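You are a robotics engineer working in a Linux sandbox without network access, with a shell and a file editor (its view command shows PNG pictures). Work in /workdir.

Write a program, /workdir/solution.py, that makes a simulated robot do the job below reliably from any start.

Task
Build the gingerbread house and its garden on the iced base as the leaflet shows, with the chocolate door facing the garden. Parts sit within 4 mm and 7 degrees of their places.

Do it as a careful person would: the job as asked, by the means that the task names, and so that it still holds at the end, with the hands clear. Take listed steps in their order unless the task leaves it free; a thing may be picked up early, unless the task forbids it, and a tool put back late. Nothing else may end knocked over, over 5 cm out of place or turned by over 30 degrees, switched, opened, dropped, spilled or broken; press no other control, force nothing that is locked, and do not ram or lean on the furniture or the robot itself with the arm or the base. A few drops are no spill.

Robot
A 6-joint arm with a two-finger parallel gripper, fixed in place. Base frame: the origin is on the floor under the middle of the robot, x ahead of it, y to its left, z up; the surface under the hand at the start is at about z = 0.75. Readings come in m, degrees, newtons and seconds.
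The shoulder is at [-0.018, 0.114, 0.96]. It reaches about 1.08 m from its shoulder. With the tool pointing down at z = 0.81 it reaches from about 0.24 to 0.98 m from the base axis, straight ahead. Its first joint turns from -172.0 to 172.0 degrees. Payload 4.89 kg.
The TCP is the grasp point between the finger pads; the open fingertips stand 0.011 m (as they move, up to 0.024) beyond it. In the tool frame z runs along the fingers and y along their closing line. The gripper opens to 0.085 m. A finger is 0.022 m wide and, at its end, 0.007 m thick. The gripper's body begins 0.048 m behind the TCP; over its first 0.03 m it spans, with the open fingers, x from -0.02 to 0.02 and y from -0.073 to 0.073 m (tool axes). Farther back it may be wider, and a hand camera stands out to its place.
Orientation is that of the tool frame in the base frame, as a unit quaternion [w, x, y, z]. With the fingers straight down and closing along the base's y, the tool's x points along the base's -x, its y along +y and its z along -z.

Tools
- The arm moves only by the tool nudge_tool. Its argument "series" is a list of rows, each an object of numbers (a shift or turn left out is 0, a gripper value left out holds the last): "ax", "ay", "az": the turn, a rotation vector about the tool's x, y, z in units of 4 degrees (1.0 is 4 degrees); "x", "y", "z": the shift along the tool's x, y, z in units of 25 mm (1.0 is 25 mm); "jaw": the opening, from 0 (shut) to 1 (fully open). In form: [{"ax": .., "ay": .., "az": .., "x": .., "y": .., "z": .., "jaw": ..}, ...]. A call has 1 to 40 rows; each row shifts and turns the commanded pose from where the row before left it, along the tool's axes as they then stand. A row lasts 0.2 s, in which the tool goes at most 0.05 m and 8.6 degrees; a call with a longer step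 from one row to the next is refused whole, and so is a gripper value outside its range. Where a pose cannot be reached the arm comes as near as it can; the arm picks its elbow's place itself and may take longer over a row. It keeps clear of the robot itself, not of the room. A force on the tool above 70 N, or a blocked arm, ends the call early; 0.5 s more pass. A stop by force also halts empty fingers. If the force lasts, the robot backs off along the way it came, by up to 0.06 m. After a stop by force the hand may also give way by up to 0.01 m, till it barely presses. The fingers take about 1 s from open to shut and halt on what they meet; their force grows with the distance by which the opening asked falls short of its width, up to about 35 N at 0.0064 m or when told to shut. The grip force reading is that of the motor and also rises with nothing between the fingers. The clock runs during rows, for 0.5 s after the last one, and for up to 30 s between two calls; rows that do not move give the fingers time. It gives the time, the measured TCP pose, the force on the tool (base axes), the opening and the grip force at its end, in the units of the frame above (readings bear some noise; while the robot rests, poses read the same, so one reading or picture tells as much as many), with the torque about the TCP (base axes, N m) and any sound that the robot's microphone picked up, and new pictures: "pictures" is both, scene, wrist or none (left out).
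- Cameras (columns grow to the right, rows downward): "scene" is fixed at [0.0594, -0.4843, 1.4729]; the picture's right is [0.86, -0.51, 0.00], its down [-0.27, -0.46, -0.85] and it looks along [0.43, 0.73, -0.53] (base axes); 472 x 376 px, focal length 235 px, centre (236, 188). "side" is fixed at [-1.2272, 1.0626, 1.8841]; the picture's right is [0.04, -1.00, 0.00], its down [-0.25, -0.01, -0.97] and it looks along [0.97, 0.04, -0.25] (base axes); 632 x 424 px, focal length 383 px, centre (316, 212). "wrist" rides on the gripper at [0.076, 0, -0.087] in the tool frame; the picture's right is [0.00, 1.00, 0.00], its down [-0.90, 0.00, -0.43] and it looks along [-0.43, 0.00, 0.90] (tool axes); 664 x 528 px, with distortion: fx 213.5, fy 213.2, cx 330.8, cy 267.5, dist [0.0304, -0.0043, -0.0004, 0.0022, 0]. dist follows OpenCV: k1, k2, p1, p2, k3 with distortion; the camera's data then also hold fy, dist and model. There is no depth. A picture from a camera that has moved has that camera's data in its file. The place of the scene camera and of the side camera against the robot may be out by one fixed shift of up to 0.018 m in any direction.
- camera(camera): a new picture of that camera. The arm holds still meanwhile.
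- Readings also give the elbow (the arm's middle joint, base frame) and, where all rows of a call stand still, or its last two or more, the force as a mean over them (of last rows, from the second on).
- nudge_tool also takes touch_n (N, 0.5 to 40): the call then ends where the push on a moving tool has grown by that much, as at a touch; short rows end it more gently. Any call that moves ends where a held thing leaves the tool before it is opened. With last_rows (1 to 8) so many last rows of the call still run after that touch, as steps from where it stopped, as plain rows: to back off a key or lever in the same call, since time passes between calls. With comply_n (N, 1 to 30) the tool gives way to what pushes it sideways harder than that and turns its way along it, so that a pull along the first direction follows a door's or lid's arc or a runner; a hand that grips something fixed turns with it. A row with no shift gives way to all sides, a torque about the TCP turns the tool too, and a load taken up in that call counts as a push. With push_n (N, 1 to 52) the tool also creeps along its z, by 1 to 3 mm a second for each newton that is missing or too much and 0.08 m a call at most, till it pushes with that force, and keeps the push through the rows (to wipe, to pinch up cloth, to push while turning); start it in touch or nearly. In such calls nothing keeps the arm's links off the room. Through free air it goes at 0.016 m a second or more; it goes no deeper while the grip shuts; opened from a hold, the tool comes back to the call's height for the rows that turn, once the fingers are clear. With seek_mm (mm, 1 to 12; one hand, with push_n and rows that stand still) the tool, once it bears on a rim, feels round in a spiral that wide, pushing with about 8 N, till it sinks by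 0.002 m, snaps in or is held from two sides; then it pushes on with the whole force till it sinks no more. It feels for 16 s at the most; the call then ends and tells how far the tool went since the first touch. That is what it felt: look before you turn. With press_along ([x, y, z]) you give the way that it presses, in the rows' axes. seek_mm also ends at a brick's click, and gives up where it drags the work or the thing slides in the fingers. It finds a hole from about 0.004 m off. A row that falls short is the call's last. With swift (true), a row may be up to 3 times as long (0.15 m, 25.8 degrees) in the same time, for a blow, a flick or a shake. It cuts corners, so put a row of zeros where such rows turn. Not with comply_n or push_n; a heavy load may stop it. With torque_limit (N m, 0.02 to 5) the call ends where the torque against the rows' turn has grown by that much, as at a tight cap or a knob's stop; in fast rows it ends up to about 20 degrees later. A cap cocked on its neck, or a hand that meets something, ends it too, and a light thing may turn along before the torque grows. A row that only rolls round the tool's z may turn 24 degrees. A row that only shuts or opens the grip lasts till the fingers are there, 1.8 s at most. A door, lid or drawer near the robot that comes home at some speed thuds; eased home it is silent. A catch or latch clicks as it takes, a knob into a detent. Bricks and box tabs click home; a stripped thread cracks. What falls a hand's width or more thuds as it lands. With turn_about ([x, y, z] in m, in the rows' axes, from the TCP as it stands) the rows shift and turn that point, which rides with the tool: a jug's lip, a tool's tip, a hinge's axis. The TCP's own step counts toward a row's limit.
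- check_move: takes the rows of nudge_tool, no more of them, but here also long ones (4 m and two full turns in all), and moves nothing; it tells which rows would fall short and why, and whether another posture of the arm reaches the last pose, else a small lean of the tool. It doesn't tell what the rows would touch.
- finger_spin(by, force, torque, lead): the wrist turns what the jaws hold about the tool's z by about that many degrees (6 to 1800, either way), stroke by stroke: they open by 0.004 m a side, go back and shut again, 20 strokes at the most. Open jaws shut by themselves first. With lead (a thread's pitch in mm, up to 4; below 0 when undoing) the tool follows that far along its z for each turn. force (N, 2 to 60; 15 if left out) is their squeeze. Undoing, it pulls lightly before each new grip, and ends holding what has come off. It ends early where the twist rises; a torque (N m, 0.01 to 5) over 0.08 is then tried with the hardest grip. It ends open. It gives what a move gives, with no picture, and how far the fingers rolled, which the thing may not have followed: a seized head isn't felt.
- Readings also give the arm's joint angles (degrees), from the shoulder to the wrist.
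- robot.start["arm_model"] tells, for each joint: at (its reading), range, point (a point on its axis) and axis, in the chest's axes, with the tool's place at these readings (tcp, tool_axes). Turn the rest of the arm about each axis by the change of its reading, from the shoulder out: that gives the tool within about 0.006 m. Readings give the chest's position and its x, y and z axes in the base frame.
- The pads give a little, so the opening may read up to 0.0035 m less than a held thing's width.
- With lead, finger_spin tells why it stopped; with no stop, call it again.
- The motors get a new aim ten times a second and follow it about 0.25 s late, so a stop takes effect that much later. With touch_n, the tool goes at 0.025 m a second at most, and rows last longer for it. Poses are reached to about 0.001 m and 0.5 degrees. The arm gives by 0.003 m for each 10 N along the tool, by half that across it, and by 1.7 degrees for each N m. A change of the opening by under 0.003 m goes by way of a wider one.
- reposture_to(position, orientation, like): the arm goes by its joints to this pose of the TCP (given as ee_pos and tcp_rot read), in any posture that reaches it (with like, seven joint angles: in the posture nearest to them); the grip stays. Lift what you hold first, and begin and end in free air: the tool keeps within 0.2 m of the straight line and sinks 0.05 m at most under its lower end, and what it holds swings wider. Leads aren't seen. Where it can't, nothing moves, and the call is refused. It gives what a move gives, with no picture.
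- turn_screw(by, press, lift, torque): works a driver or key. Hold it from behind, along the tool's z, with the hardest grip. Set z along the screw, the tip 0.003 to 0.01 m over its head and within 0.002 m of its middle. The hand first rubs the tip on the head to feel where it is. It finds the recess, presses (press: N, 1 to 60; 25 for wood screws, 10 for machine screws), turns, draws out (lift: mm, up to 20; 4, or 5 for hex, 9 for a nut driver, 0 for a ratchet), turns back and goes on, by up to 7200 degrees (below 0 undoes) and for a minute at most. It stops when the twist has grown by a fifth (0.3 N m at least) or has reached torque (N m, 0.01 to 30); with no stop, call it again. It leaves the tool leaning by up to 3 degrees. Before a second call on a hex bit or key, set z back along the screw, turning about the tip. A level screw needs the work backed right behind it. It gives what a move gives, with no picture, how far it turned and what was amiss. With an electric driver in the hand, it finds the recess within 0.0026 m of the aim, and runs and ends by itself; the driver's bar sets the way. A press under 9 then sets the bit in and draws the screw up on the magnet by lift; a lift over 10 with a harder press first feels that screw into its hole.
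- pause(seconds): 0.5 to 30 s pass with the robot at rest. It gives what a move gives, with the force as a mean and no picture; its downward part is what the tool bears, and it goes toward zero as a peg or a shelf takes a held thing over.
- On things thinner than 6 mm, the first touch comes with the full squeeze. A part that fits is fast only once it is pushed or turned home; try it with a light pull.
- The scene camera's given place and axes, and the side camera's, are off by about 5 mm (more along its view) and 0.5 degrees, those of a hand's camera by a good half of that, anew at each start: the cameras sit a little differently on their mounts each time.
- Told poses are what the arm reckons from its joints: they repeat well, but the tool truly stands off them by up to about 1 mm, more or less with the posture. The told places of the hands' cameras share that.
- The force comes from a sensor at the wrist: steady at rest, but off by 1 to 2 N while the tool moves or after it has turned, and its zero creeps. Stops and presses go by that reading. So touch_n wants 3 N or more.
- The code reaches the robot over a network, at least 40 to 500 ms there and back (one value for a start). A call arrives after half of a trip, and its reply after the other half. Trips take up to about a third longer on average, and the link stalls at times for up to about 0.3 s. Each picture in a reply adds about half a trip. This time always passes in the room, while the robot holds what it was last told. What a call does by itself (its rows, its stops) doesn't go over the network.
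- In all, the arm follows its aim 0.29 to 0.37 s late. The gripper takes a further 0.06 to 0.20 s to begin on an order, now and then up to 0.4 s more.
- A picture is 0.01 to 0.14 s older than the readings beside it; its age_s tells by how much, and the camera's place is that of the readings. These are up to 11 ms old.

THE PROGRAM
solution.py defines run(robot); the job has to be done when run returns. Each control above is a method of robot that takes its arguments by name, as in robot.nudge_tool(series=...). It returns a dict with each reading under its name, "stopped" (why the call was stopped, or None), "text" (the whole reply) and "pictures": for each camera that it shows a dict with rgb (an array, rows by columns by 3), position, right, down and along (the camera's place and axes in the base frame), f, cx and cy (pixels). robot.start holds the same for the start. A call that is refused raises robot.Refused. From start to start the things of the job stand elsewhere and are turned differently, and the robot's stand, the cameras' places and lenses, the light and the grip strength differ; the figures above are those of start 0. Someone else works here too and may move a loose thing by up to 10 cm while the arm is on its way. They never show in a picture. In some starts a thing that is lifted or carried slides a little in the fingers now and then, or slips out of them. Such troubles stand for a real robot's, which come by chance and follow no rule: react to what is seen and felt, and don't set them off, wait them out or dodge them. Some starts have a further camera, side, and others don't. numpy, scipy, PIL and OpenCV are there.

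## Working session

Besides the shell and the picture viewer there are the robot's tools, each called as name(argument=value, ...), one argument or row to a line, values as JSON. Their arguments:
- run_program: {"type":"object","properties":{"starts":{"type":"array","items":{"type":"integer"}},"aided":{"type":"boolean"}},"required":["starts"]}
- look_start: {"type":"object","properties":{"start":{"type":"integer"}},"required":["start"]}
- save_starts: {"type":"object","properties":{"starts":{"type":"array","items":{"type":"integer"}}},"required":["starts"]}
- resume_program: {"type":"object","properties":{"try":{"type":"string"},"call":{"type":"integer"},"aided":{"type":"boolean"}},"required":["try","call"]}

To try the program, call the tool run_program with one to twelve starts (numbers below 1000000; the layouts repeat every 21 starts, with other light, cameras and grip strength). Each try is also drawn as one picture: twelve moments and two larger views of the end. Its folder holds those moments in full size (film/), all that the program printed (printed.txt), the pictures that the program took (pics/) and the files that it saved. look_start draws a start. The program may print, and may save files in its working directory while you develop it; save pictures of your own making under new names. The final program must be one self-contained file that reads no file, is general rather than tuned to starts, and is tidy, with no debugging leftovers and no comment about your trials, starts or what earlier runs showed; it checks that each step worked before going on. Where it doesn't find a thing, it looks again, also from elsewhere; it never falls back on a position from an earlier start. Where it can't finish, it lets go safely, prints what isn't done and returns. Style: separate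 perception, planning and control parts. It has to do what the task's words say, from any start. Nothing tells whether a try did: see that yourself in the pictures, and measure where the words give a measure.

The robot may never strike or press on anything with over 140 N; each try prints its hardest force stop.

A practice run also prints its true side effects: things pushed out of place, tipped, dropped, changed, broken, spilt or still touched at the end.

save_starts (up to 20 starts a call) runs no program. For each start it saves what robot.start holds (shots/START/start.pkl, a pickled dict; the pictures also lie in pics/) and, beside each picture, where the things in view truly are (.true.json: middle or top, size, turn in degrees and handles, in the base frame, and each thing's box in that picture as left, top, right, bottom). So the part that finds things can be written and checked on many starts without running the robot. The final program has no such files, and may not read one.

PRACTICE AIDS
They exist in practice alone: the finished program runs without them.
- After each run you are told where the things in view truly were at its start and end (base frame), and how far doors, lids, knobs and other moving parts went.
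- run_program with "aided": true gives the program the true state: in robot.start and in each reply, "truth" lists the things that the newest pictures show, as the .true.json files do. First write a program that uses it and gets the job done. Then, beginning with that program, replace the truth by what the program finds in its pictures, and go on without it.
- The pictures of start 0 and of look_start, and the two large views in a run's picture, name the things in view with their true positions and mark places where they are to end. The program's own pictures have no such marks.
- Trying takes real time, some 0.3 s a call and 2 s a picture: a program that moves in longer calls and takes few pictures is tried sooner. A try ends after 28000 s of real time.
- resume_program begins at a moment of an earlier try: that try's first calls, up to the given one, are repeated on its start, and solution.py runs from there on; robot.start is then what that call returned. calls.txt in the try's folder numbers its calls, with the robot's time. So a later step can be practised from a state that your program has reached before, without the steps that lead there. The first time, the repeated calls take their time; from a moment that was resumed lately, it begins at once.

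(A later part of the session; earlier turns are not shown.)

```bash
cd /workdir; wc -l src/*; cat src/10_geometry.py src/20_kit.py
```

```text
  223 src/10_geometry.py
  143 src/20_kit.py
  230 src/30_perception.py
  179 src/35_parts.py
  198 src/40_planning.py
   90 src/50_control.py
  251 src/60_job.py
   43 src/90_debug.py
 1357 total
"""Builds the gingerbread house and its garden on the iced base.

Parts: geometry, kit model, perception, planning, control, job.
Poses are 4x4 matrices, lengths are metres and angles degrees.  The kit frame has its origin in the
middle of the iced top, z up, and the garden on its -y side.
"""
from dataclasses import dataclass, field, replace
from functools import cached_property, lru_cache
from itertools import pairwise

import cv2
import numpy as np
from scipy.ndimage import gaussian_filter1d
from scipy.optimize import least_squares
from scipy.spatial.transform import Rotation

MM = 0.001


# ======================================================================================== geometry

def shift(x=0.0, y=0.0, z=0.0):
    T = np.eye(4)
    T[:3, 3] = x, y, z
    return T


def turn(x=0.0, y=0.0, z=0.0):
    """The pose that turns by this rotation vector."""
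    T = np.eye(4)
    T[:3, :3] = cv2.Rodrigues(np.radians([x, y, z]))[0]
    return T


def step(v):
    """The pose for six numbers: a shift in millimetres and a rotation vector."""
    return shift(*np.multiply(v[:3], MM)) @ turn(*v[3:])


def rotvec(T):
    return Rotation.from_matrix(T[:3, :3]).as_rotvec(degrees=True)


def inv(T):
    return np.linalg.inv(T)


def apply(T, points):
    return np.asarray(points) @ T[:3, :3].T + T[:3, 3]


def unit(v):
    return v / (np.linalg.norm(v, axis=-1, keepdims=True) + 1e-12)


def wrap(angle, around=0.0):
    return (angle - around + 180.0) % 360.0 - 180.0 + around


def bearing(v):
    return float(np.degrees(np.arctan2(v[1], v[0])))


def swing(a, b):
    """The shortest turn that takes direction a to direction b."""
    axis = np.cross(a, b) + [1e-9, 0, 0]
    return turn(*axis / np.linalg.norm(axis) * angle_between(a, b))


def angle_between(a, b):
    return float(np.degrees(np.arctan2(np.linalg.norm(np.cross(a, b)), np.dot(a, b))))


def apart(a, b):
    """How far two poses are from each other: distance and angle."""
    return np.linalg.norm(a[:3, 3] - b[:3, 3]), np.linalg.norm(rotvec(inv(a) @ b))


def cross2(a, b):
    return a[..., 0] * b[..., 1] - a[..., 1] * b[..., 0]


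def grid(*axes):
    """Every combination of the values, one to a row."""
    return np.stack(np.meshgrid(*axes, indexing="ij"), -1).reshape(-1, len(axes))


def between(a, b, count):
    return a + (b - a) * np.arange(1, count + 1)[:, None] / (count + 1)


class Prism:
    """An outline (x, z) drawn out from y = near to y = far, all in millimetres, set at `frame`."""

    def __init__(self, outline, near, far, frame=np.eye(4)):
        corners = np.array(outline, float) * MM
        if cross2(corners, np.roll(corners, -1, 0)).sum() < 0:
            corners = corners[::-1]
        self.corners, self.sides = corners, np.roll(corners, -1, 0) - corners
        self.near, self.far = near * MM, far * MM
        self.frame, self.into = frame, inv(frame)
        self.vertices = self.lift(corners, [self.near, self.far])

    def lift(self, flat, depths):
        return apply(self.frame, np.vstack([np.insert(flat, 1, y, axis=1) for y in depths]))

    def covers(self, q):
        """Whether the points (x, z) lie within the outline."""
        a, d = self.corners - q[:, None], self.sides
        straddles = (a[..., 1] > 0) != (a[..., 1] + d[:, 1] > 0)
        return (straddles & (cross2(a, d) * d[:, 1] > 0)).sum(1) % 2 == 1

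    def blocks(self, points, eye):
        """Whether the prism lies between each point and the eye."""
        p = apply(self.into, points)
        d = apply(self.into, eye) - p
        t = (np.array([self.near, self.far]) - p[:, 1:2]) / (d[:, 1:2] + 1e-12)
        t0, t1 = np.maximum(t.min(1), 0), np.minimum(t.max(1), 1)
        start, way = (p + t0[:, None] * d)[:, ::2], ((t1 - t0)[:, None] * d)[:, None, ::2]
        a = self.corners - start[:, None]
        det = cross2(way, self.sides) + 1e-18
        s, u = cross2(a, self.sides) / det, cross2(a, way) / det
        return (t1 > t0) & (((s > 0) & (s < 1) & (u >= 0) & (u < 1)).any(1) | self.covers(start))

    def skin(self, spacing=3 * MM):
        """Points all over the surface."""
        cover = lambda a, b: np.linspace(a, b, int(np.linalg.norm(b - a) / spacing) + 2)
        rim = np.vstack([cover(a, a + side) for a, side in zip(self.corners, self.sides)])
        face = grid(*map(cover, self.corners.min(0), self.corners.max(0)))
        return np.vstack([self.lift(rim, cover(self.near, self.far)),
                          self.lift(face[self.covers(face)], [self.near, self.far])])

    @cached_property
    def edges(self):
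        """Samples on the edges: points, directions, and the normals of the two faces that meet there."""
        n = len(self.corners)
        normals = np.insert(unit(self.sides[:, ::-1] * [1, -1]), 1, 0, axis=1) @ self.frame[:3, :3].T
        near, far, axis = self.vertices[:n], self.vertices[n:], self.frame[:3, 1]
        rows = []
        for i in range(n):
            for a, b, other, least in ((near[i], near[(i + 1) % n], -axis, 1), (far[i], far[(i + 1) % n], axis, 1),
                                       (near[i], far[i], normals[i - 1], 4)):
                count = max(least, int(np.linalg.norm(b - a) / (3 * MM)))
                rows += [(point, unit(b - a), normals[i], other) for point in between(a, b, count)]
        return np.array(rows).transpose(1, 0, 2)

    def contours(self, eye, grazing):
        """The edge samples that face the eye: points, directions, outward normals, and which are on the rim."""
        points, along, first, second = self.edges
        a, b = ((unit(eye - points) * normal).sum(1) for normal in (first, second))
        rim = (a > 0) != (b > 0)
        keep = rim | ((np.minimum(a, b) > grazing) & ((first * second).sum(1) < 0.8))
        return points[keep], along[keep], unit(first + second)[keep], rim[keep]


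class Ball:
    """A ball around the origin, with the methods of a prism."""

    def __init__(self, diameter):
        self.radius = diameter / 2 * MM
        self.vertices = self.skin(self.radius / 2)

    def blocks(self, points, eye):
        way = unit(eye - points)
        t = -(points * way).sum(1)
        return (t > 0) & (np.linalg.norm(points + t[:, None] * way, axis=1) < self.radius)

    def skin(self, spacing=3 * MM):
        count = int(4 * np.pi * (self.radius / spacing) ** 2)
        z, angle = np.linspace(-1, 1, count), np.arange(count) * np.pi * (3 - np.sqrt(5))
        return self.radius * np.c_[np.sqrt(1 - z * z) * np.cos(angle), np.sqrt(1 - z * z) * np.sin(angle), z]

    def contours(self, eye, grazing):
        sine, facing = self.radius / np.linalg.norm(eye), swing([0, 0, 1], unit(eye))
        out = apply(facing, np.insert(np.array(ring(0, 0, 2, 48)) * np.sqrt(1 - sine ** 2), 2, sine, axis=1))
        return self.radius * out, unit(np.cross(eye, out)), out, np.ones(len(out), bool)


class Shape:
    """A rigid thing made of prisms and balls; the `rough` ones are too inexact to give contours."""

    def __init__(self, *exact, rough=()):
        self.exact, self.solids = exact, [*exact, *rough]

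    @cached_property
    def skin(self):
        return np.vstack([solid.skin() for solid in self.solids])

    def contours(self, eye, grazing=0.2):
        return [np.concatenate(column) for column in zip(*(solid.contours(eye, grazing) for solid in self.exact))]


class Tracing(Shape):
    """Contour samples as one picture showed them; they hold as long as the point of view changes little."""

    def __init__(self, columns):
        super().__init__()
        self.columns = columns

    def contours(self, eye, grazing=None):
        return self.columns


LYING = np.eye(4)[[0, 2, 1, 3]]      # frame of a prism with outline (x, y), drawn along z
SIDEWAYS = np.eye(4)[[1, 0, 2, 3]]   # frame of a prism with outline (y, z), drawn along x


def mirrored(half):
    return list(half) + [(-x, z) for x, z in reversed(half) if x]


def oblong(x, y, width, length):
    return [(x + i * width / 2, y + j * length / 2) for i, j in ((-1, -1), (1, -1), (1, 1), (-1, 1))]


def ring(x, y, diameter, count=24):
    angles = np.arange(count) * 2 * np.pi / count
    return [(x + diameter / 2 * np.cos(a), y + diameter / 2 * np.sin(a)) for a in angles]


def block(x, y, width, length, bottom, top):
    return Prism(oblong(x, y, width, length), bottom, top, LYING)



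# ======================================================================================= kit model

BASE_HEIGHT = 0.776                      # of the iced top over the floor, roughly
BOARD, TABLE = -18 * MM, -26 * MM        # in the kit frame
PITCH = 38.0                             # of the roof
BALL_RADIUS, STICK = 12 * MM, 50 * MM    # of a cake pop; the stick is counted from the ball's middle

BASE_SLOTS = [oblong(side * x, y, width, length) for side in (-1, 1)
              for x, y, width, length in ((43, 40, 9.1, 126.6), (86, -50, 21.6, 9.1), (62, -103, 61.6, 9.1))]
BASE_HOLES = [ring(side * 36, -58, 6.8, 8) for side in (-1, 1)]
BASE_PATH = [ring(0, -28 - 24 * k, 15.9, 16) for k in range(4)]
BOARD_OUTLINE = block(0, -20, 760, 340, -26, -18)
RACKS = -180, -225, -275, -325, 180, 225, 275, 320
FIXTURES = Shape(block(0, 0, 240, 250, -18, 0), block(250, -50, 100, 28, -18, -4),
                 *[block(x, y, 8, 6, -18, -4) for x in (205, 295) for y in (-139, -121)],
                 *[block(x + side * 7, 55, 5, 50, -18, -10) for x in RACKS for side in (-1, 1)])
OUT_OF_BOUNDS = Shape(Prism([(158, -26), (250, 245), (420, 245), (420, -26)], -300, 300, SIDEWAYS),
                      block(480, 0, 80, 800, 590, 600))


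def on_slope(down, up):
    """The point of a gable that is `down` its slope from the apex and `up` off that slope."""
    c, s = np.cos(np.radians(PITCH)), np.sin(np.radians(PITCH))
    return down * c + up * s, 101 - down * s + up * c


def plate(half_outline):
    return Shape(Prism(mirrored(half_outline), -4, 4))


@dataclass(eq=False)
class Kind:
    """A kind of part.  Lengths are in millimetres."""
    name: str
    shape: Shape
    tint: tuple          # its shares of red and green under white light
    width: float         # where it is gripped
    squeeze: float       # the opening to ask for: enough to hold it, too little to crush it
    firm: float          # the grip force, in newtons, that holds it well
    tips: float          # the height in its own frame to which the fingertips go down
    lead_in: float       # the way that it goes into its place
    foot: tuple          # a point that has to meet its place exactly, and so has its mirror image
    stray: tuple = (4, 2, 0.5, 0.3, 0.3, 1.5)    # how it may be off where it rests: shifts and turns in its own axes
    slide: tuple = (4, 0.05, 4, 0.05, 5, 0.05)   # how it may move in the fingers, in the tool's axes

    @property
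    def feet(self):
        return np.multiply(self.foot, [[1, 1, 1], [-1, -1, 1]]) * MM

    @property
    def release(self):
        return (self.width + 8) * MM


GINGER = 0.51, 0.305
WALL = Kind("wall", plate([(61, 0), (62.5, 1.5), (62.5, 73), (50, 73), (47.7, 70), (47.7, 38), (38.3, 38),
                           (38.3, 70), (36, 73)]),
            GINGER, width=8, squeeze=4.5, firm=4, tips=55, lead_in=12, foot=(61, 0, 0))
GABLE = Kind("gable", plate([(36, 0), (38.3, 3), (38.3, 28), (47.7, 28), (47.7, 3), (50, 0), (62.5, 0), (62.5, 52.2),
                             on_slope(53, 0), on_slope(53, 8), on_slope(51, 11), on_slope(43, 11), on_slope(41, 8),
                             on_slope(41, 0), (0, 101)]),
             GINGER, width=8, squeeze=4.5, firm=4, tips=75, lead_in=62, foot=(43, 0, 0))
ROOF = Kind("roof panel", Shape(block(0, 0, 92, 136, 0, 8), rough=[Prism(ring(0, 0, 22, 12), 8, 28, LYING)]),
            GINGER, width=22, squeeze=19, firm=3, tips=11, lead_in=11, foot=(0, 43, 0),
            stray=(4, 4, 0.7, 0.3, 0.3, 3), slide=(3, 0.5, 3, 2, 5, 5))
CANDY = Kind("candy stick", Shape(Prism(ring(0, 0, 12), -65, 65)),
             (0.6, 0.19), width=12, squeeze=10.3, firm=1.5, tips=-2.5, lead_in=4, foot=(0, 20, -6),
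             stray=(4, 4, 0.7, 0.3, 0.01, 3), slide=(6, 0.2, 3, 0.01, 5, 0.5))
TREE = Kind("tree", plate([(10, 0), (10, 18), (26, 18), (13, 39.5), (20, 39.5), (8, 60), (14, 60), (0, 82)]),
            (0.25, 0.475), width=8, squeeze=7.3, firm=1.6, tips=52, lead_in=12, foot=(10, 0, 0))
POP = Kind("cake pop", Shape(Ball(24), Prism(ring(0, 0, 6, 16), -50, -11, LYING)),
           (0.42, 0.26), width=23.2, squeeze=22.95, firm=0.3, tips=-6.5, lead_in=12, foot=(0, 0, -50),
           stray=(1.5, 1.5, 0.6, 2, 2, 0.01), slide=(4, 1, 4, 8, 12, 8))
FENCE = Kind("fence", plate([(28.5, 0), (30, 1.5), (30, 38.5), (24, 45), (18, 38.5), (18, 28), (14, 28), (14, 38.5),
                             (8, 45), (2, 38.5), (2, 28)]),
             (0.445, 0.355), width=8, squeeze=7.3, firm=1.6, tips=25, lead_in=12, foot=(29, 0, 0))
PLATES = WALL, GABLE, TREE, FENCE


@dataclass(eq=False)
class Part:
    """A part, where it is thought to be (None if unknown), and the poses in which it would sit right."""
    kind: Kind
    pose: np.ndarray
    seats: list
    seated: bool = False


def leaflet():
    """The parts in the order of building.  Their first poses only tell where to look for them."""
    def at(x, y, z, yaw=0):
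        return shift(x * MM, y * MM, z * MM) @ turn(z=yaw)

    def spun(seat, count=2):
        return [seat @ turn(z=360 * k / count) for k in range(count)]

    racks, sides = iter(at(x, 55, -18, 90) for x in RACKS), (1, -1)
    eave, height = on_slope(47, 0)
    return [*[Part(WALL, next(racks), spun(at(43 * side, 40, -12, 90))) for side in sides],
            *[Part(GABLE, next(racks), spun(at(0, y, 0))) for y in (-3, 83)],
            *[Part(ROOF, at(x, -110, -18), spun(at(eave * side, 40, height) @ turn(y=PITCH * side)))
              for x, side in zip((-195, -320), sides)],
            Part(CANDY, at(250, -130, -6, 90), spun(at(0, 40, 109.5))),
            *[Part(TREE, next(racks), spun(at(-86 * side, -50, -12))) for side in sides],
            *[Part(POP, None, spun(at(-36 * side, -58, 38), 24)) for side in sides],
            *[Part(FENCE, next(racks), spun(at(-62 * side, -103, -12))) for side in sides]]


# ---------------------------------------------------------------------------------------- the hand

CAMERA_BODY = Shape(Prism([(37, -145), (37, -120), (62, -92), (91, -78), (106, -112)], -18, 18))
WRIST_JOINT, WRIST_LENGTH = Ball(130).skin(8 * MM), 0.242
BODY_RADIUS = 0.18                       # the forearm's end stays this far from the first joint's axis
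DOWN = turn(y=180)


def hand(x, y, z, heading, lean=0.0):
    """A tool pose.  The camera looks toward `heading`; `lean` swings the fingers that way."""
    return shift(x, y, z) @ turn(z=heading) @ turn(y=-lean) @ DOWN


def fingertip(opening):
    """How far the fingertips stand beyond the TCP."""
    return np.sqrt(0.0575 ** 2 - (opening / 2 - 0.0057) ** 2) - 0.033


@lru_cache(None)
def gripper(opening):
    """The gripper's shape in the tool frame."""
    h, t = opening / 2 / MM, fingertip(opening) / MM
    knuckle = np.interp(opening, [0, 0.04, 0.085], [55, 61, 62]), np.interp(opening, [0, 0.085], [-63, -87])
    finger = [(h, t), (h + 8, t), (h + 14, t - 22), (h + 15, t - 37), (h, t - 37)]
    joint = [(h, t - 37), (h + 20, t - 37), (h + 32, t - 47), (knuckle[0] + 7, knuckle[1] + 3),
             (knuckle[0] + 5, knuckle[1] - 7), (20, -90), (7, -78), (h, t - 50)]
    link = [(h + 1, t - 40), (h + 14, t - 40), (20, -78), (7, -78)]
    prisms = [Prism(ring(0, 0, 78, 12), -190, -66, LYING), block(0, 0, 38, 36, -66, -50),
              block(-48, 0, 21, 44, -135, -85)]
    for side in (-1, 1):
        for outline, half in ((finger, 11), (joint, 14), (link, 19.5)):
            prisms.append(Prism([(side * y, z) for y, z in outline], -half, half, SIDEWAYS))
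    return Shape(*prisms)
```

```bash
cd /workdir; cat src/30_perception.py src/35_parts.py
```

```text
# ====================================================================================== perception

CAMERA_MOUNT = shift(0.076, 0, -0.087) @ turn(y=-25.5) @ turn(z=90)


@dataclass
class Rig:
    """What is calibrated: the kit frame in the robot's frame, the camera on the tool, and its white balance."""
    kit: np.ndarray = field(default_factory=lambda: shift(z=BASE_HEIGHT))
    mount: np.ndarray = field(default_factory=CAMERA_MOUNT.copy)
    gain: np.ndarray = field(default_factory=lambda: np.ones(3))


def reading_pose(reply):
    """The tool's pose in the robot's frame; the wrist camera's axes, where given, are the finer reading."""
    T = shift(*reply["ee_pos"])
    picture = (reply.get("pictures") or {}).get("wrist")
    if picture:
        axes = np.array([picture[k] for k in ("right", "down", "along")]).T
        T[:3, :3] = Rotation.from_matrix(axes).as_matrix() @ CAMERA_MOUNT[:3, :3].T
    else:
        T[:3, :3] = Rotation.from_quat(np.roll(reply["tcp_rot"], -1)).as_matrix()
    return T


class Shot:
    """A wrist picture.  `told` is the tool's pose by the arm's reckoning, `tool` the best estimate of it."""

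    def __init__(self, reply, rig):
        picture = reply["pictures"]["wrist"]
        self.rgb = (np.asarray(picture["rgb"]) * rig.gain).astype(np.float32)
        self.focal = np.array([picture["f"], picture.get("fy", picture["f"])])
        self.centre = np.array([picture["cx"], picture["cy"]])
        self.distortion = np.asarray(picture.get("dist", np.zeros(5)), float)
        self.tool = self.told = inv(rig.kit) @ reading_pose(reply)
        self.mount, self.gripper = rig.mount, gripper(round(reply["width"], 4))

    @property
    def camera(self):
        return self.tool @ self.mount

    @property
    def eye(self):
        return self.camera[:3, 3]

    def project(self, points, camera=None):
        q = apply(inv(self.camera if camera is None else camera), points)
        depth = np.maximum(q[..., 2], 0.3 * np.abs(q[..., :2]).max(-1) + 1e-6)
        x, y = q[..., 0] / depth, q[..., 1] / depth
        k1, k2, p1, p2, k3 = self.distortion
        r = np.minimum(x * x + y * y, 4.5)
        gain = 1 + r * (k1 + r * (k2 + r * k3))
        return np.stack([x * gain + 2 * p1 * x * y + p2 * (r + 2 * x * x),
                         y * gain + 2 * p2 * x * y + p1 * (r + 2 * y * y)], -1) * self.focal + self.centre

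    def rays(self, pixels):
        """Unit directions of view through the pixels."""
        flat = (np.reshape(pixels, (-1, 1, 2)) - self.centre) / self.focal
        flat = cv2.undistortPoints(flat, np.eye(3), self.distortion)[:, 0]
        return unit(np.c_[flat, np.ones(len(flat))]) @ self.camera[:3, :3].T

    def sample(self, pixels, image=None, smooth=cv2.INTER_LINEAR):
        spots = np.asarray(pixels, np.float32)
        values = cv2.remap(self.rgb if image is None else image, spots.reshape(-1, spots.shape[-2], 2), None, smooth,
                           borderMode=cv2.BORDER_REPLICATE)
        return values.reshape(spots.shape[:-1] + values.shape[2:])

    def framed(self, pixels, margin=5):
        return ((pixels > margin) & (pixels < np.array(self.rgb.shape[1::-1]) - 1 - margin)).all(-1)

    def mask(self, things=(), margin=3):
        """The pixels that the gripper and the things, given as (shape, pose), may cover."""
        mask = np.zeros(self.rgb.shape[:2], np.uint8)
        for shape, at in [(self.gripper, self.tool), *things]:
            for solid in shape.solids:
                pixels = self.project(apply(at, solid.vertices))
                if self.framed(pixels, -100).any():
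                    cv2.fillConvexPoly(mask, cv2.convexHull(np.round(pixels).astype(np.int32)), 1)
        return cv2.dilate(mask, np.ones((2 * margin + 1,) * 2, np.uint8))

    def sees(self, points, things=()):
        """Which points show in the picture, past the gripper and the things."""
        seen = self.framed(self.project(points))
        for shape, at in [(self.gripper, self.tool), *things]:
            local, eye = apply(inv(at), points), apply(inv(at), self.eye)
            for solid in shape.solids:
                if seen.any():
                    seen[seen] = ~solid.blocks(local[seen], eye)
        return seen

    def normals(self, points, along):
        """Pixels of edge samples, and unit normals of the edges in the picture."""
        pixels = self.project(points)
        tangent = unit(self.project(points + along * 0.1 * MM) - pixels)
        return pixels, tangent[..., ::-1] * [-1, 1]

    def find_edges(self, pixels, normals, reach, rising=False):
        """Where the clearest edge lies along each normal, and how strong it is."""
        steps = np.arange(-reach - 2, reach + 2.01, 0.25)
        line = pixels[:, None] + normals[:, None] * steps[:, None]
        tangent = (normals[:, ::-1] * [1, -1])[:, None]
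        profile = np.mean([self.sample(line + k * tangent, smooth=cv2.INTER_CUBIC) for k in (-1, 0, 1)], 0)
        slope = 4 * gaussian_filter1d(profile, 2, axis=1, order=1)
        strength = slope.mean(2) if rising else np.sqrt((slope ** 2).mean(2))
        peaks = (strength[:, 1:-1] >= strength[:, :-2]) & (strength[:, 1:-1] > strength[:, 2:])
        merit = peaks * strength[:, 1:-1] * (np.abs(steps[1:-1]) <= reach) / (1 + (steps[1:-1] / reach) ** 2)
        rows, i = np.arange(len(pixels)), merit.argmax(1) + 1
        a, b, c = (strength[rows, i + k] for k in (-1, 0, 1))
        offset = steps[i] + 0.25 * np.clip((a - c) / (2 * (a - 2 * b + c) - 1e-9), -1, 1)
        return pixels + normals * offset[:, None], np.where(merit.max(1) > 0, b, 0)

    def top_view(self, level, things=()):
        """The picture laid out on a level plane: the cells' places, their colours, and which are in plain view."""
        axis = np.arange(-0.55, 0.55, CELL)
        x, y = np.meshgrid(axis + self.tool[0, 3], axis + self.tool[1, 3])
        places = np.dstack([x, y, np.full_like(x, level)])
        pixels = self.project(places)
        seen = self.framed(pixels) & (self.sample(pixels, self.mask(things), cv2.INTER_NEAREST) == 0)
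        return places, self.sample(pixels), seen


CELL = 2.5 * MM      # of top views


def match_pattern(places, evidence, outlines, half):
    """The level pose at which the outlines best match the evidence of a top view, and the match (0 to 1)."""
    noise = np.random.default_rng(0).normal(0, 0.01, evidence.shape)
    evidence = (cv2.GaussianBlur(evidence, (0, 0), 1.5) + noise).astype(np.float32)
    best = None, 0.0
    for yaw in range(0, 360, 3):
        pattern = np.zeros((2 * half + 1,) * 2, np.float32)
        for outline in outlines:
            corners = np.array(outline) * MM @ turn(z=yaw)[:2, :2].T / CELL + half
            cv2.fillPoly(pattern, [np.round(corners * 16).astype(np.int32)], 1.0, shift=4)
        match = cv2.matchTemplate(evidence, cv2.GaussianBlur(pattern, (0, 0), 1.5), cv2.TM_CCOEFF_NORMED)
        _, score, _, (column, row) = cv2.minMaxLoc(match)
        if score > best[1]:
            best = shift(*places[row + half, column + half]) @ turn(z=yaw), score
    return best


def solve(misfit, start, spread, softness):
    """Robust least squares on pixel misfits, with each unknown held toward zero by its spread."""
    def residuals(v):
        r = misfit(v)
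        return np.r_[np.sign(r) * softness * np.sqrt(np.log1p((r / softness) ** 2)), v / spread]

    return least_squares(residuals, start, x_scale=spread, max_nfev=25).x


# ------------------------------------------------------------------------------------ the iced base

def base_edges():
    """Samples on the edges of the iced top: points, directions, and normals toward the icing."""
    rows = []
    rims = [(o, 0, 1) for o in BASE_SLOTS + BASE_HOLES] + [(o, 0.8, 1) for o in BASE_PATH]
    for outline, height, sign in rims + [(oblong(0, 0, 240.2, 250.2), 0, -1)]:
        corners = np.c_[outline, np.full(len(outline), height)] * MM
        for a, b in zip(corners, np.roll(corners, -1, 0)):
            count, along = max(1, int(np.linalg.norm(b - a) / (4 * MM))), unit(b - a)
            rows += [(point, along, sign * np.cross(along, [0, 0, 1])) for point in between(a, b, count)]
    return np.array(rows).transpose(1, 0, 2)


BASE_EDGES = base_edges()


def match_base(shot, base, reach, things=()):
    """Edge points of the iced top, the pixels where they were found, their normals, and the share of the
    visible ones that were found."""
    points, along, toward_icing = BASE_EDGES
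    seen = shot.sees(apply(base, points), things)
    if seen.sum() < 10:
        return points[:0], np.zeros((0, 2)), np.zeros((0, 2)), 0.0
    placed = apply(base, points[seen])
    pixels, normals = shot.normals(placed, along[seen] @ base[:3, :3].T)
    icing = shot.project(placed + toward_icing[seen] @ base[:3, :3].T * 0.1 * MM) - pixels
    normals *= np.sign((icing * normals).sum(1))[:, None]
    found, strength = shot.find_edges(pixels, normals, reach, rising=True)
    good = strength > 4
    return points[seen][good], found[good], normals[good], good.mean()


def spot_base(shot):
    """A rough pose of the iced base from its pattern of slots, and how well that matched (0 to 1)."""
    places, colours, seen = shot.top_view(0.0)
    grey = colours.min(2)
    around = cv2.morphologyEx(grey, cv2.MORPH_CLOSE, np.ones((9, 9), np.uint8))
    dark = np.clip((around - grey) / (around + 20), 0, 0.4) * seen
    on_white = np.clip(around / np.percentile(around[seen], 98), 0, 1) ** 2
    return match_pattern(places, dark * on_white, BASE_SLOTS + BASE_HOLES + BASE_PATH, 55)


def register(shot, reaches=(4, 2, 1.5), slack=1.5, twist=0.15, things=()):
    """The base's pose as this shot shows it, and the number of edge points that bear it out."""
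    v = np.zeros(6)
    for reach in reaches:
        points, found, normals, _ = match_base(shot, step(v), reach, things)
        if len(points) < 30:
            return np.eye(4), 0
        misfit = lambda v: ((shot.project(apply(step(v), points)) - found) * normals).sum(1)
        v = solve(misfit, v, np.array([slack] * 3 + [min(twist, 0.3)] * 2 + [twist]), reach / 4)
    return step(v), int((np.abs(misfit(v)) < 0.7).sum())


def calibrate(shots, rig):
    """A better rig from several shots of the base, and the share of the base's edges that bear it out."""
    def unpack(v):
        cameras = [shot.tool @ step(v[10 + 6 * i:16 + 6 * i]) @ CAMERA_MOUNT @ step(v[4:10])
                   for i, shot in enumerate(shots)]
        return step([*v[:3], 0, 0, v[3]]), cameras

    def misfit(v):
        base, cameras = unpack(v)
        return np.concatenate([((shot.project(apply(base, points), camera) - found) * normals).sum(1)
                               for shot, camera, (points, found, normals, _) in zip(shots, cameras, matches)])

    own = [register(shot, (10, 6, 3, 2), 20, 3)[0] for shot in shots]
    matches = [match_base(shot, base, 2) for shot, base in zip(shots, own)]
    if min(len(match[0]) for match in matches) < 30:
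        return rig, 0.0
    spread = np.array([50, 50, 20, 10] + [6] * 3 + [0.6] * 3 + ([0.3] * 3 + [0.05] * 3) * len(shots))
    v = solve(misfit, solve(misfit, 0 * spread, spread, 5.0), spread, 0.5)
    share = (np.abs(misfit(v)) < 0.7).mean() * np.mean([match[3] for match in matches])
    spots = grid(np.arange(-100, 101, 20), np.arange(-80, 121, 20), [0]) * MM
    icing = [shot.sample(shot.project(p[shot.sees(p)])) for shot, p in zip(shots, (apply(b, spots) for b in own))]
    gain = rig.gain * 170 / np.median(np.vstack(icing), 0)
    return Rig(rig.kit @ unpack(v)[0], CAMERA_MOUNT @ step(v[4:10]), gain), share


# ---------------------------------------------------------------------------------------- the parts

def likeness(colours, tint):
    """How well the colours match a tint, given as shares of red and green (0 to 1)."""
    shares = (colours[..., :2] + 1) / (colours.sum(-1, keepdims=True) + 3)
    grey = np.array([1 / 3, 1 / 3])
    way = np.subtract(tint, grey)
    depth = (shares - grey) @ way / (way @ way)
    aside = np.abs(cross2(shares - grey, way)) / (way @ way) / np.maximum(depth, 0.5)
    return np.clip((depth - 0.5) / 0.25, 0, 1) * np.clip((0.3 - aside) / 0.12, 0, 1)


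def traces(shot, shape, pose, others, grazing=0.2):
    """The contour samples of a shape that show in the shot, in the shape's frame."""
    contours = shape.contours(apply(inv(pose), shot.eye), grazing)
    seen = shot.sees(apply(pose, contours[0] + 0.3 * MM * contours[2]), [(shape, pose), *others])
    return [column[seen] for column in contours]


def flanks(shot, samples, poses, reach):
    """For each pose, the colours just inside and just outside the contour samples."""
    points, along, out, _ = samples
    turns = poses[:, :3, :3].transpose(0, 2, 1)
    placed = points @ turns + poses[:, None, :3, 3]
    pixels, normals = shot.normals(placed, along @ turns)
    outward = shot.project(placed + out @ turns * 0.1 * MM) - pixels
    normals *= np.sign((outward * normals).sum(-1, keepdims=True)) * reach
    return shot.sample(pixels - normals), shot.sample(pixels + normals)


def contrast(a, b):
    return np.tanh(np.abs(a - b).sum(-1) / (0.15 * (a + b).sum(-1) + 15))


def refine(shots, shape, place, start, slack, others):
    """Fits the numbers v of the pose place(v) to nearby edges; also gives the share of the rim that they bear out."""
    def misfit(v):
        pose = place(v)
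        return np.concatenate([((shot.project(apply(pose, points)) - found) * normals).sum(1)
                               for shot, points, found, normals, _ in matches])

    v = start
    for reach in (3, 2, 1.5):
        pose, matches, expected = place(v), [], 0
        for shot in shots:
            points, along, _, rim = traces(shot, shape, pose, others)
            if len(points) < 4:
                continue
            pixels, normals = shot.normals(apply(pose, points), along @ pose[:3, :3].T)
            found, strength = shot.find_edges(pixels, normals, reach)
            good = strength > 2.5
            matches.append((shot, points[good], found[good], normals[good], rim[good]))
            expected += rim.sum()
        if expected < 4:
            return v, 0.0
        v = solve(misfit, v, slack, reach / 4)
    return v, ((np.abs(misfit(v)) < 0.8) & np.concatenate([match[4] for match in matches])).sum() / expected


def tinted(shot, kind, pose, others):
    """The share of the part's visible rim that has the kind's tint."""
    samples = traces(shot, kind.shape, pose, others)
    if samples[3].sum() < 4:
        return 0.0
    return likeness(flanks(shot, samples, pose[None], 2.5)[0][0, samples[3]], kind.tint).mean()


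def fit(shots, kind, guess, slack, others=(), pivot=None):
    """The pose of a part near a guess and how well the shots bear it out (0 to 1).

    `slack` is how far the pose may be off, as six numbers in the axes of `pivot` (the part's own if left out)."""
    pivot = guess if pivot is None else pivot
    slack, rest = np.array(slack, float), inv(pivot) @ guess
    place = lambda v: pivot @ step(v) @ rest
    random = np.random.default_rng(0)
    elite = np.zeros((1, 6))
    for scatter, reach in ((1.0, 3.0), (0.4, 2.0), (0.15, 1.5), (0.06, 1.0)):
        tries = np.vstack([elite, random.choice(elite, 1200) + random.normal(0, scatter, (1200, 6)) * slack])
        poses = np.tile(np.eye(4), (len(tries), 1, 1))
        poses[:, :3, :3] = Rotation.from_rotvec(tries[:, 3:], degrees=True).as_matrix()
        poses[:, :3, 3] = tries[:, :3] * MM
        merit = -0.5 * ((tries / slack) ** 2).sum(1)
        for shot in shots:
            samples = traces(shot, kind.shape, place(elite[0]), others)
            if len(samples[0]):
                inner, outer = flanks(shot, samples, pivot @ poses @ rest, reach)
                colouring = likeness(inner, kind.tint) - 0.5 * likeness(outer, kind.tint)
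                merit += (contrast(inner, outer) + 0.5 * samples[3] * colouring).sum(1)
        elite = tries[np.argsort(-merit)[:30]]
    v, support = refine(shots, kind.shape, place, elite[0], slack, others)
    return place(v), support * min(1.0, tinted(shots[-1], kind, place(v), others) / 0.3)


def find_balls(shot):
    """Rough middles of the cake pops' balls in the shot, from their sizes in it."""
    pink = (likeness(cv2.GaussianBlur(shot.rgb, (0, 0), 1), POP.tint) > 0.4).astype(np.uint8)
    pink = cv2.morphologyEx(pink, cv2.MORPH_OPEN, np.ones((5, 5), np.uint8))
    middles = []
    for blob in cv2.findContours(pink, cv2.RETR_EXTERNAL, cv2.CHAIN_APPROX_NONE)[0]:
        rays = shot.rays(blob[:, 0])
        facing = swing([0, 0, 1], rays.mean(0))
        flat = (apply(inv(facing), rays)[:, :2] * 1000).astype(np.float32)
        middle, radius = cv2.minEnclosingCircle(flat)
        if cv2.contourArea(flat) > 0.45 * np.pi * radius ** 2:
            ray = apply(facing, unit(np.array([*middle, 1000])))
            middles.append(shot.eye + ray * BALL_RADIUS / (radius / 1000 + 0.3 / shot.focal[0]))
    return middles


def aim_stick(shots, middle, allowed):
    """The pose of a pop with its ball at `middle`, with the allowed stick direction that the shots show best."""
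    directions = unit(Ball(2).skin(0.045 * MM))
    directions = directions[allowed(directions)]
    lengths = np.r_[np.linspace(16, 48, 14), 53, 55, 57] * MM
    axis = middle + directions[:, None] * lengths[:, None]
    merit = np.zeros(len(directions))
    for shot in shots:
        across = unit(np.cross(directions[:, None], axis - shot.eye)) * 4.5 * MM
        pixels = shot.project(axis)
        hidden = shot.sample(pixels, shot.mask([(BALL.shape, shift(*middle))], 0), cv2.INTER_NEAREST)
        core, left, right = (shot.sample(shot.project(axis + side * across)) for side in (0, -1, 1))
        white = np.clip(1.5 - np.abs(core / (core.mean(-1, keepdims=True) + 1) - [1.02, 1, 0.97]).sum(-1) * 6, 0, 1)
        ridge = np.minimum(contrast(core, left), contrast(core, right)) * white * (hidden == 0)
        merit += ridge @ np.where(lengths < STICK, 1, -1)
    return shift(*middle) @ swing([0, 0, -1], directions[merit.argmax()])


BALL = replace(POP, shape=Shape(POP.shape.solids[0]))


def locate_pop(shots, middle, others):
    """The pose of a resting pop whose ball is near `middle`, and how well the shots bear it out."""
    sight = shift(*middle) @ swing([0, 0, 1], unit(middle - shots[0].eye))
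    middle = fit(shots, BALL, shift(*middle), (3, 3, 10, 0.01, 0.01, 0.01), others, sight)[0][:3, 3]
    if not TABLE < middle[2] < 55 * MM:
        return None, 0.0
    if middle[2] > 22 * MM:
        allowed = lambda ways: ways[:, 2] < -0.96
    else:
        allowed = lambda ways: (middle[2] + STICK * ways[:, 2] > TABLE) & (ways[:, 2] < 0.35)
    return fit(shots, POP, aim_stick(shots, middle, allowed), (1, 1, 1, 3, 3, 0.01), others)


def door_strength(shot, pose, others):
    """How much less red than its surroundings a gable's -y face is where a door would be (0 to 1)."""
    def redness(xs):
        points = apply(pose, grid(xs, [-6], np.arange(12, 31, 3)) * MM)
        points = points[shot.sees(points, others)]
        if len(points) < 9:
            return np.nan
        colours = shot.sample(shot.project(points))
        return np.median((colours[:, 0] - colours[:, 2]) / (colours.sum(1) + 10))

    flanking = redness([-32, -29, -26, -23, 23, 26, 29, 32])
    return np.nan_to_num(1 - redness(np.arange(-8, 9, 2)) / flanking) if flanking > 0.15 else 0.0


def trace_held(shot, kind, held):
    """The held part's edges as they show now.  Of a plate, which is seen edge-on, only those across it count."""
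    pose = shot.tool @ held
    points, along, out, rim = traces(shot, kind.shape, pose, [(FIXTURES, np.eye(4))], 0.04)
    placed = apply(pose, points)
    found, strength = shot.find_edges(*shot.normals(placed, along @ pose[:3, :3].T), 6 if kind is ROOF else 2.5)
    keep = (strength > 1.5) & ((np.abs(along[:, 1]) > 0.9) | (kind not in PLATES))
    points = shot.eye + shot.rays(found) * np.linalg.norm(placed - shot.eye, axis=1, keepdims=True)
    return Tracing([column[keep] for column in (apply(inv(pose), points), along, out, rim)])


def follow_held(shot, kind, tracing, held, others):
    """The pose of the held part in the tool frame, and how well the shot bears it out (0 to 1)."""
    seen = replace(kind, shape=tracing)
    pads = shot.tool @ shift(z=12 * MM)
    kept, slid = (fit([shot], seen, shot.tool @ held, scale * np.array(kind.slide), others, pads) for scale in (0.05, 1))
    note("   follow", six(inv(pads) @ kept[0] @ inv(held) @ shift(z=12*MM)), round(kept[1], 2), six(inv(pads) @ slid[0] @ inv(held) @ shift(z=12*MM)), round(slid[1], 2))
    if kind is POP or kept[1] < 0.7 * slid[1]:
        return inv(shot.tool) @ slid[0], slid[1]
    return held, kept[1]
```

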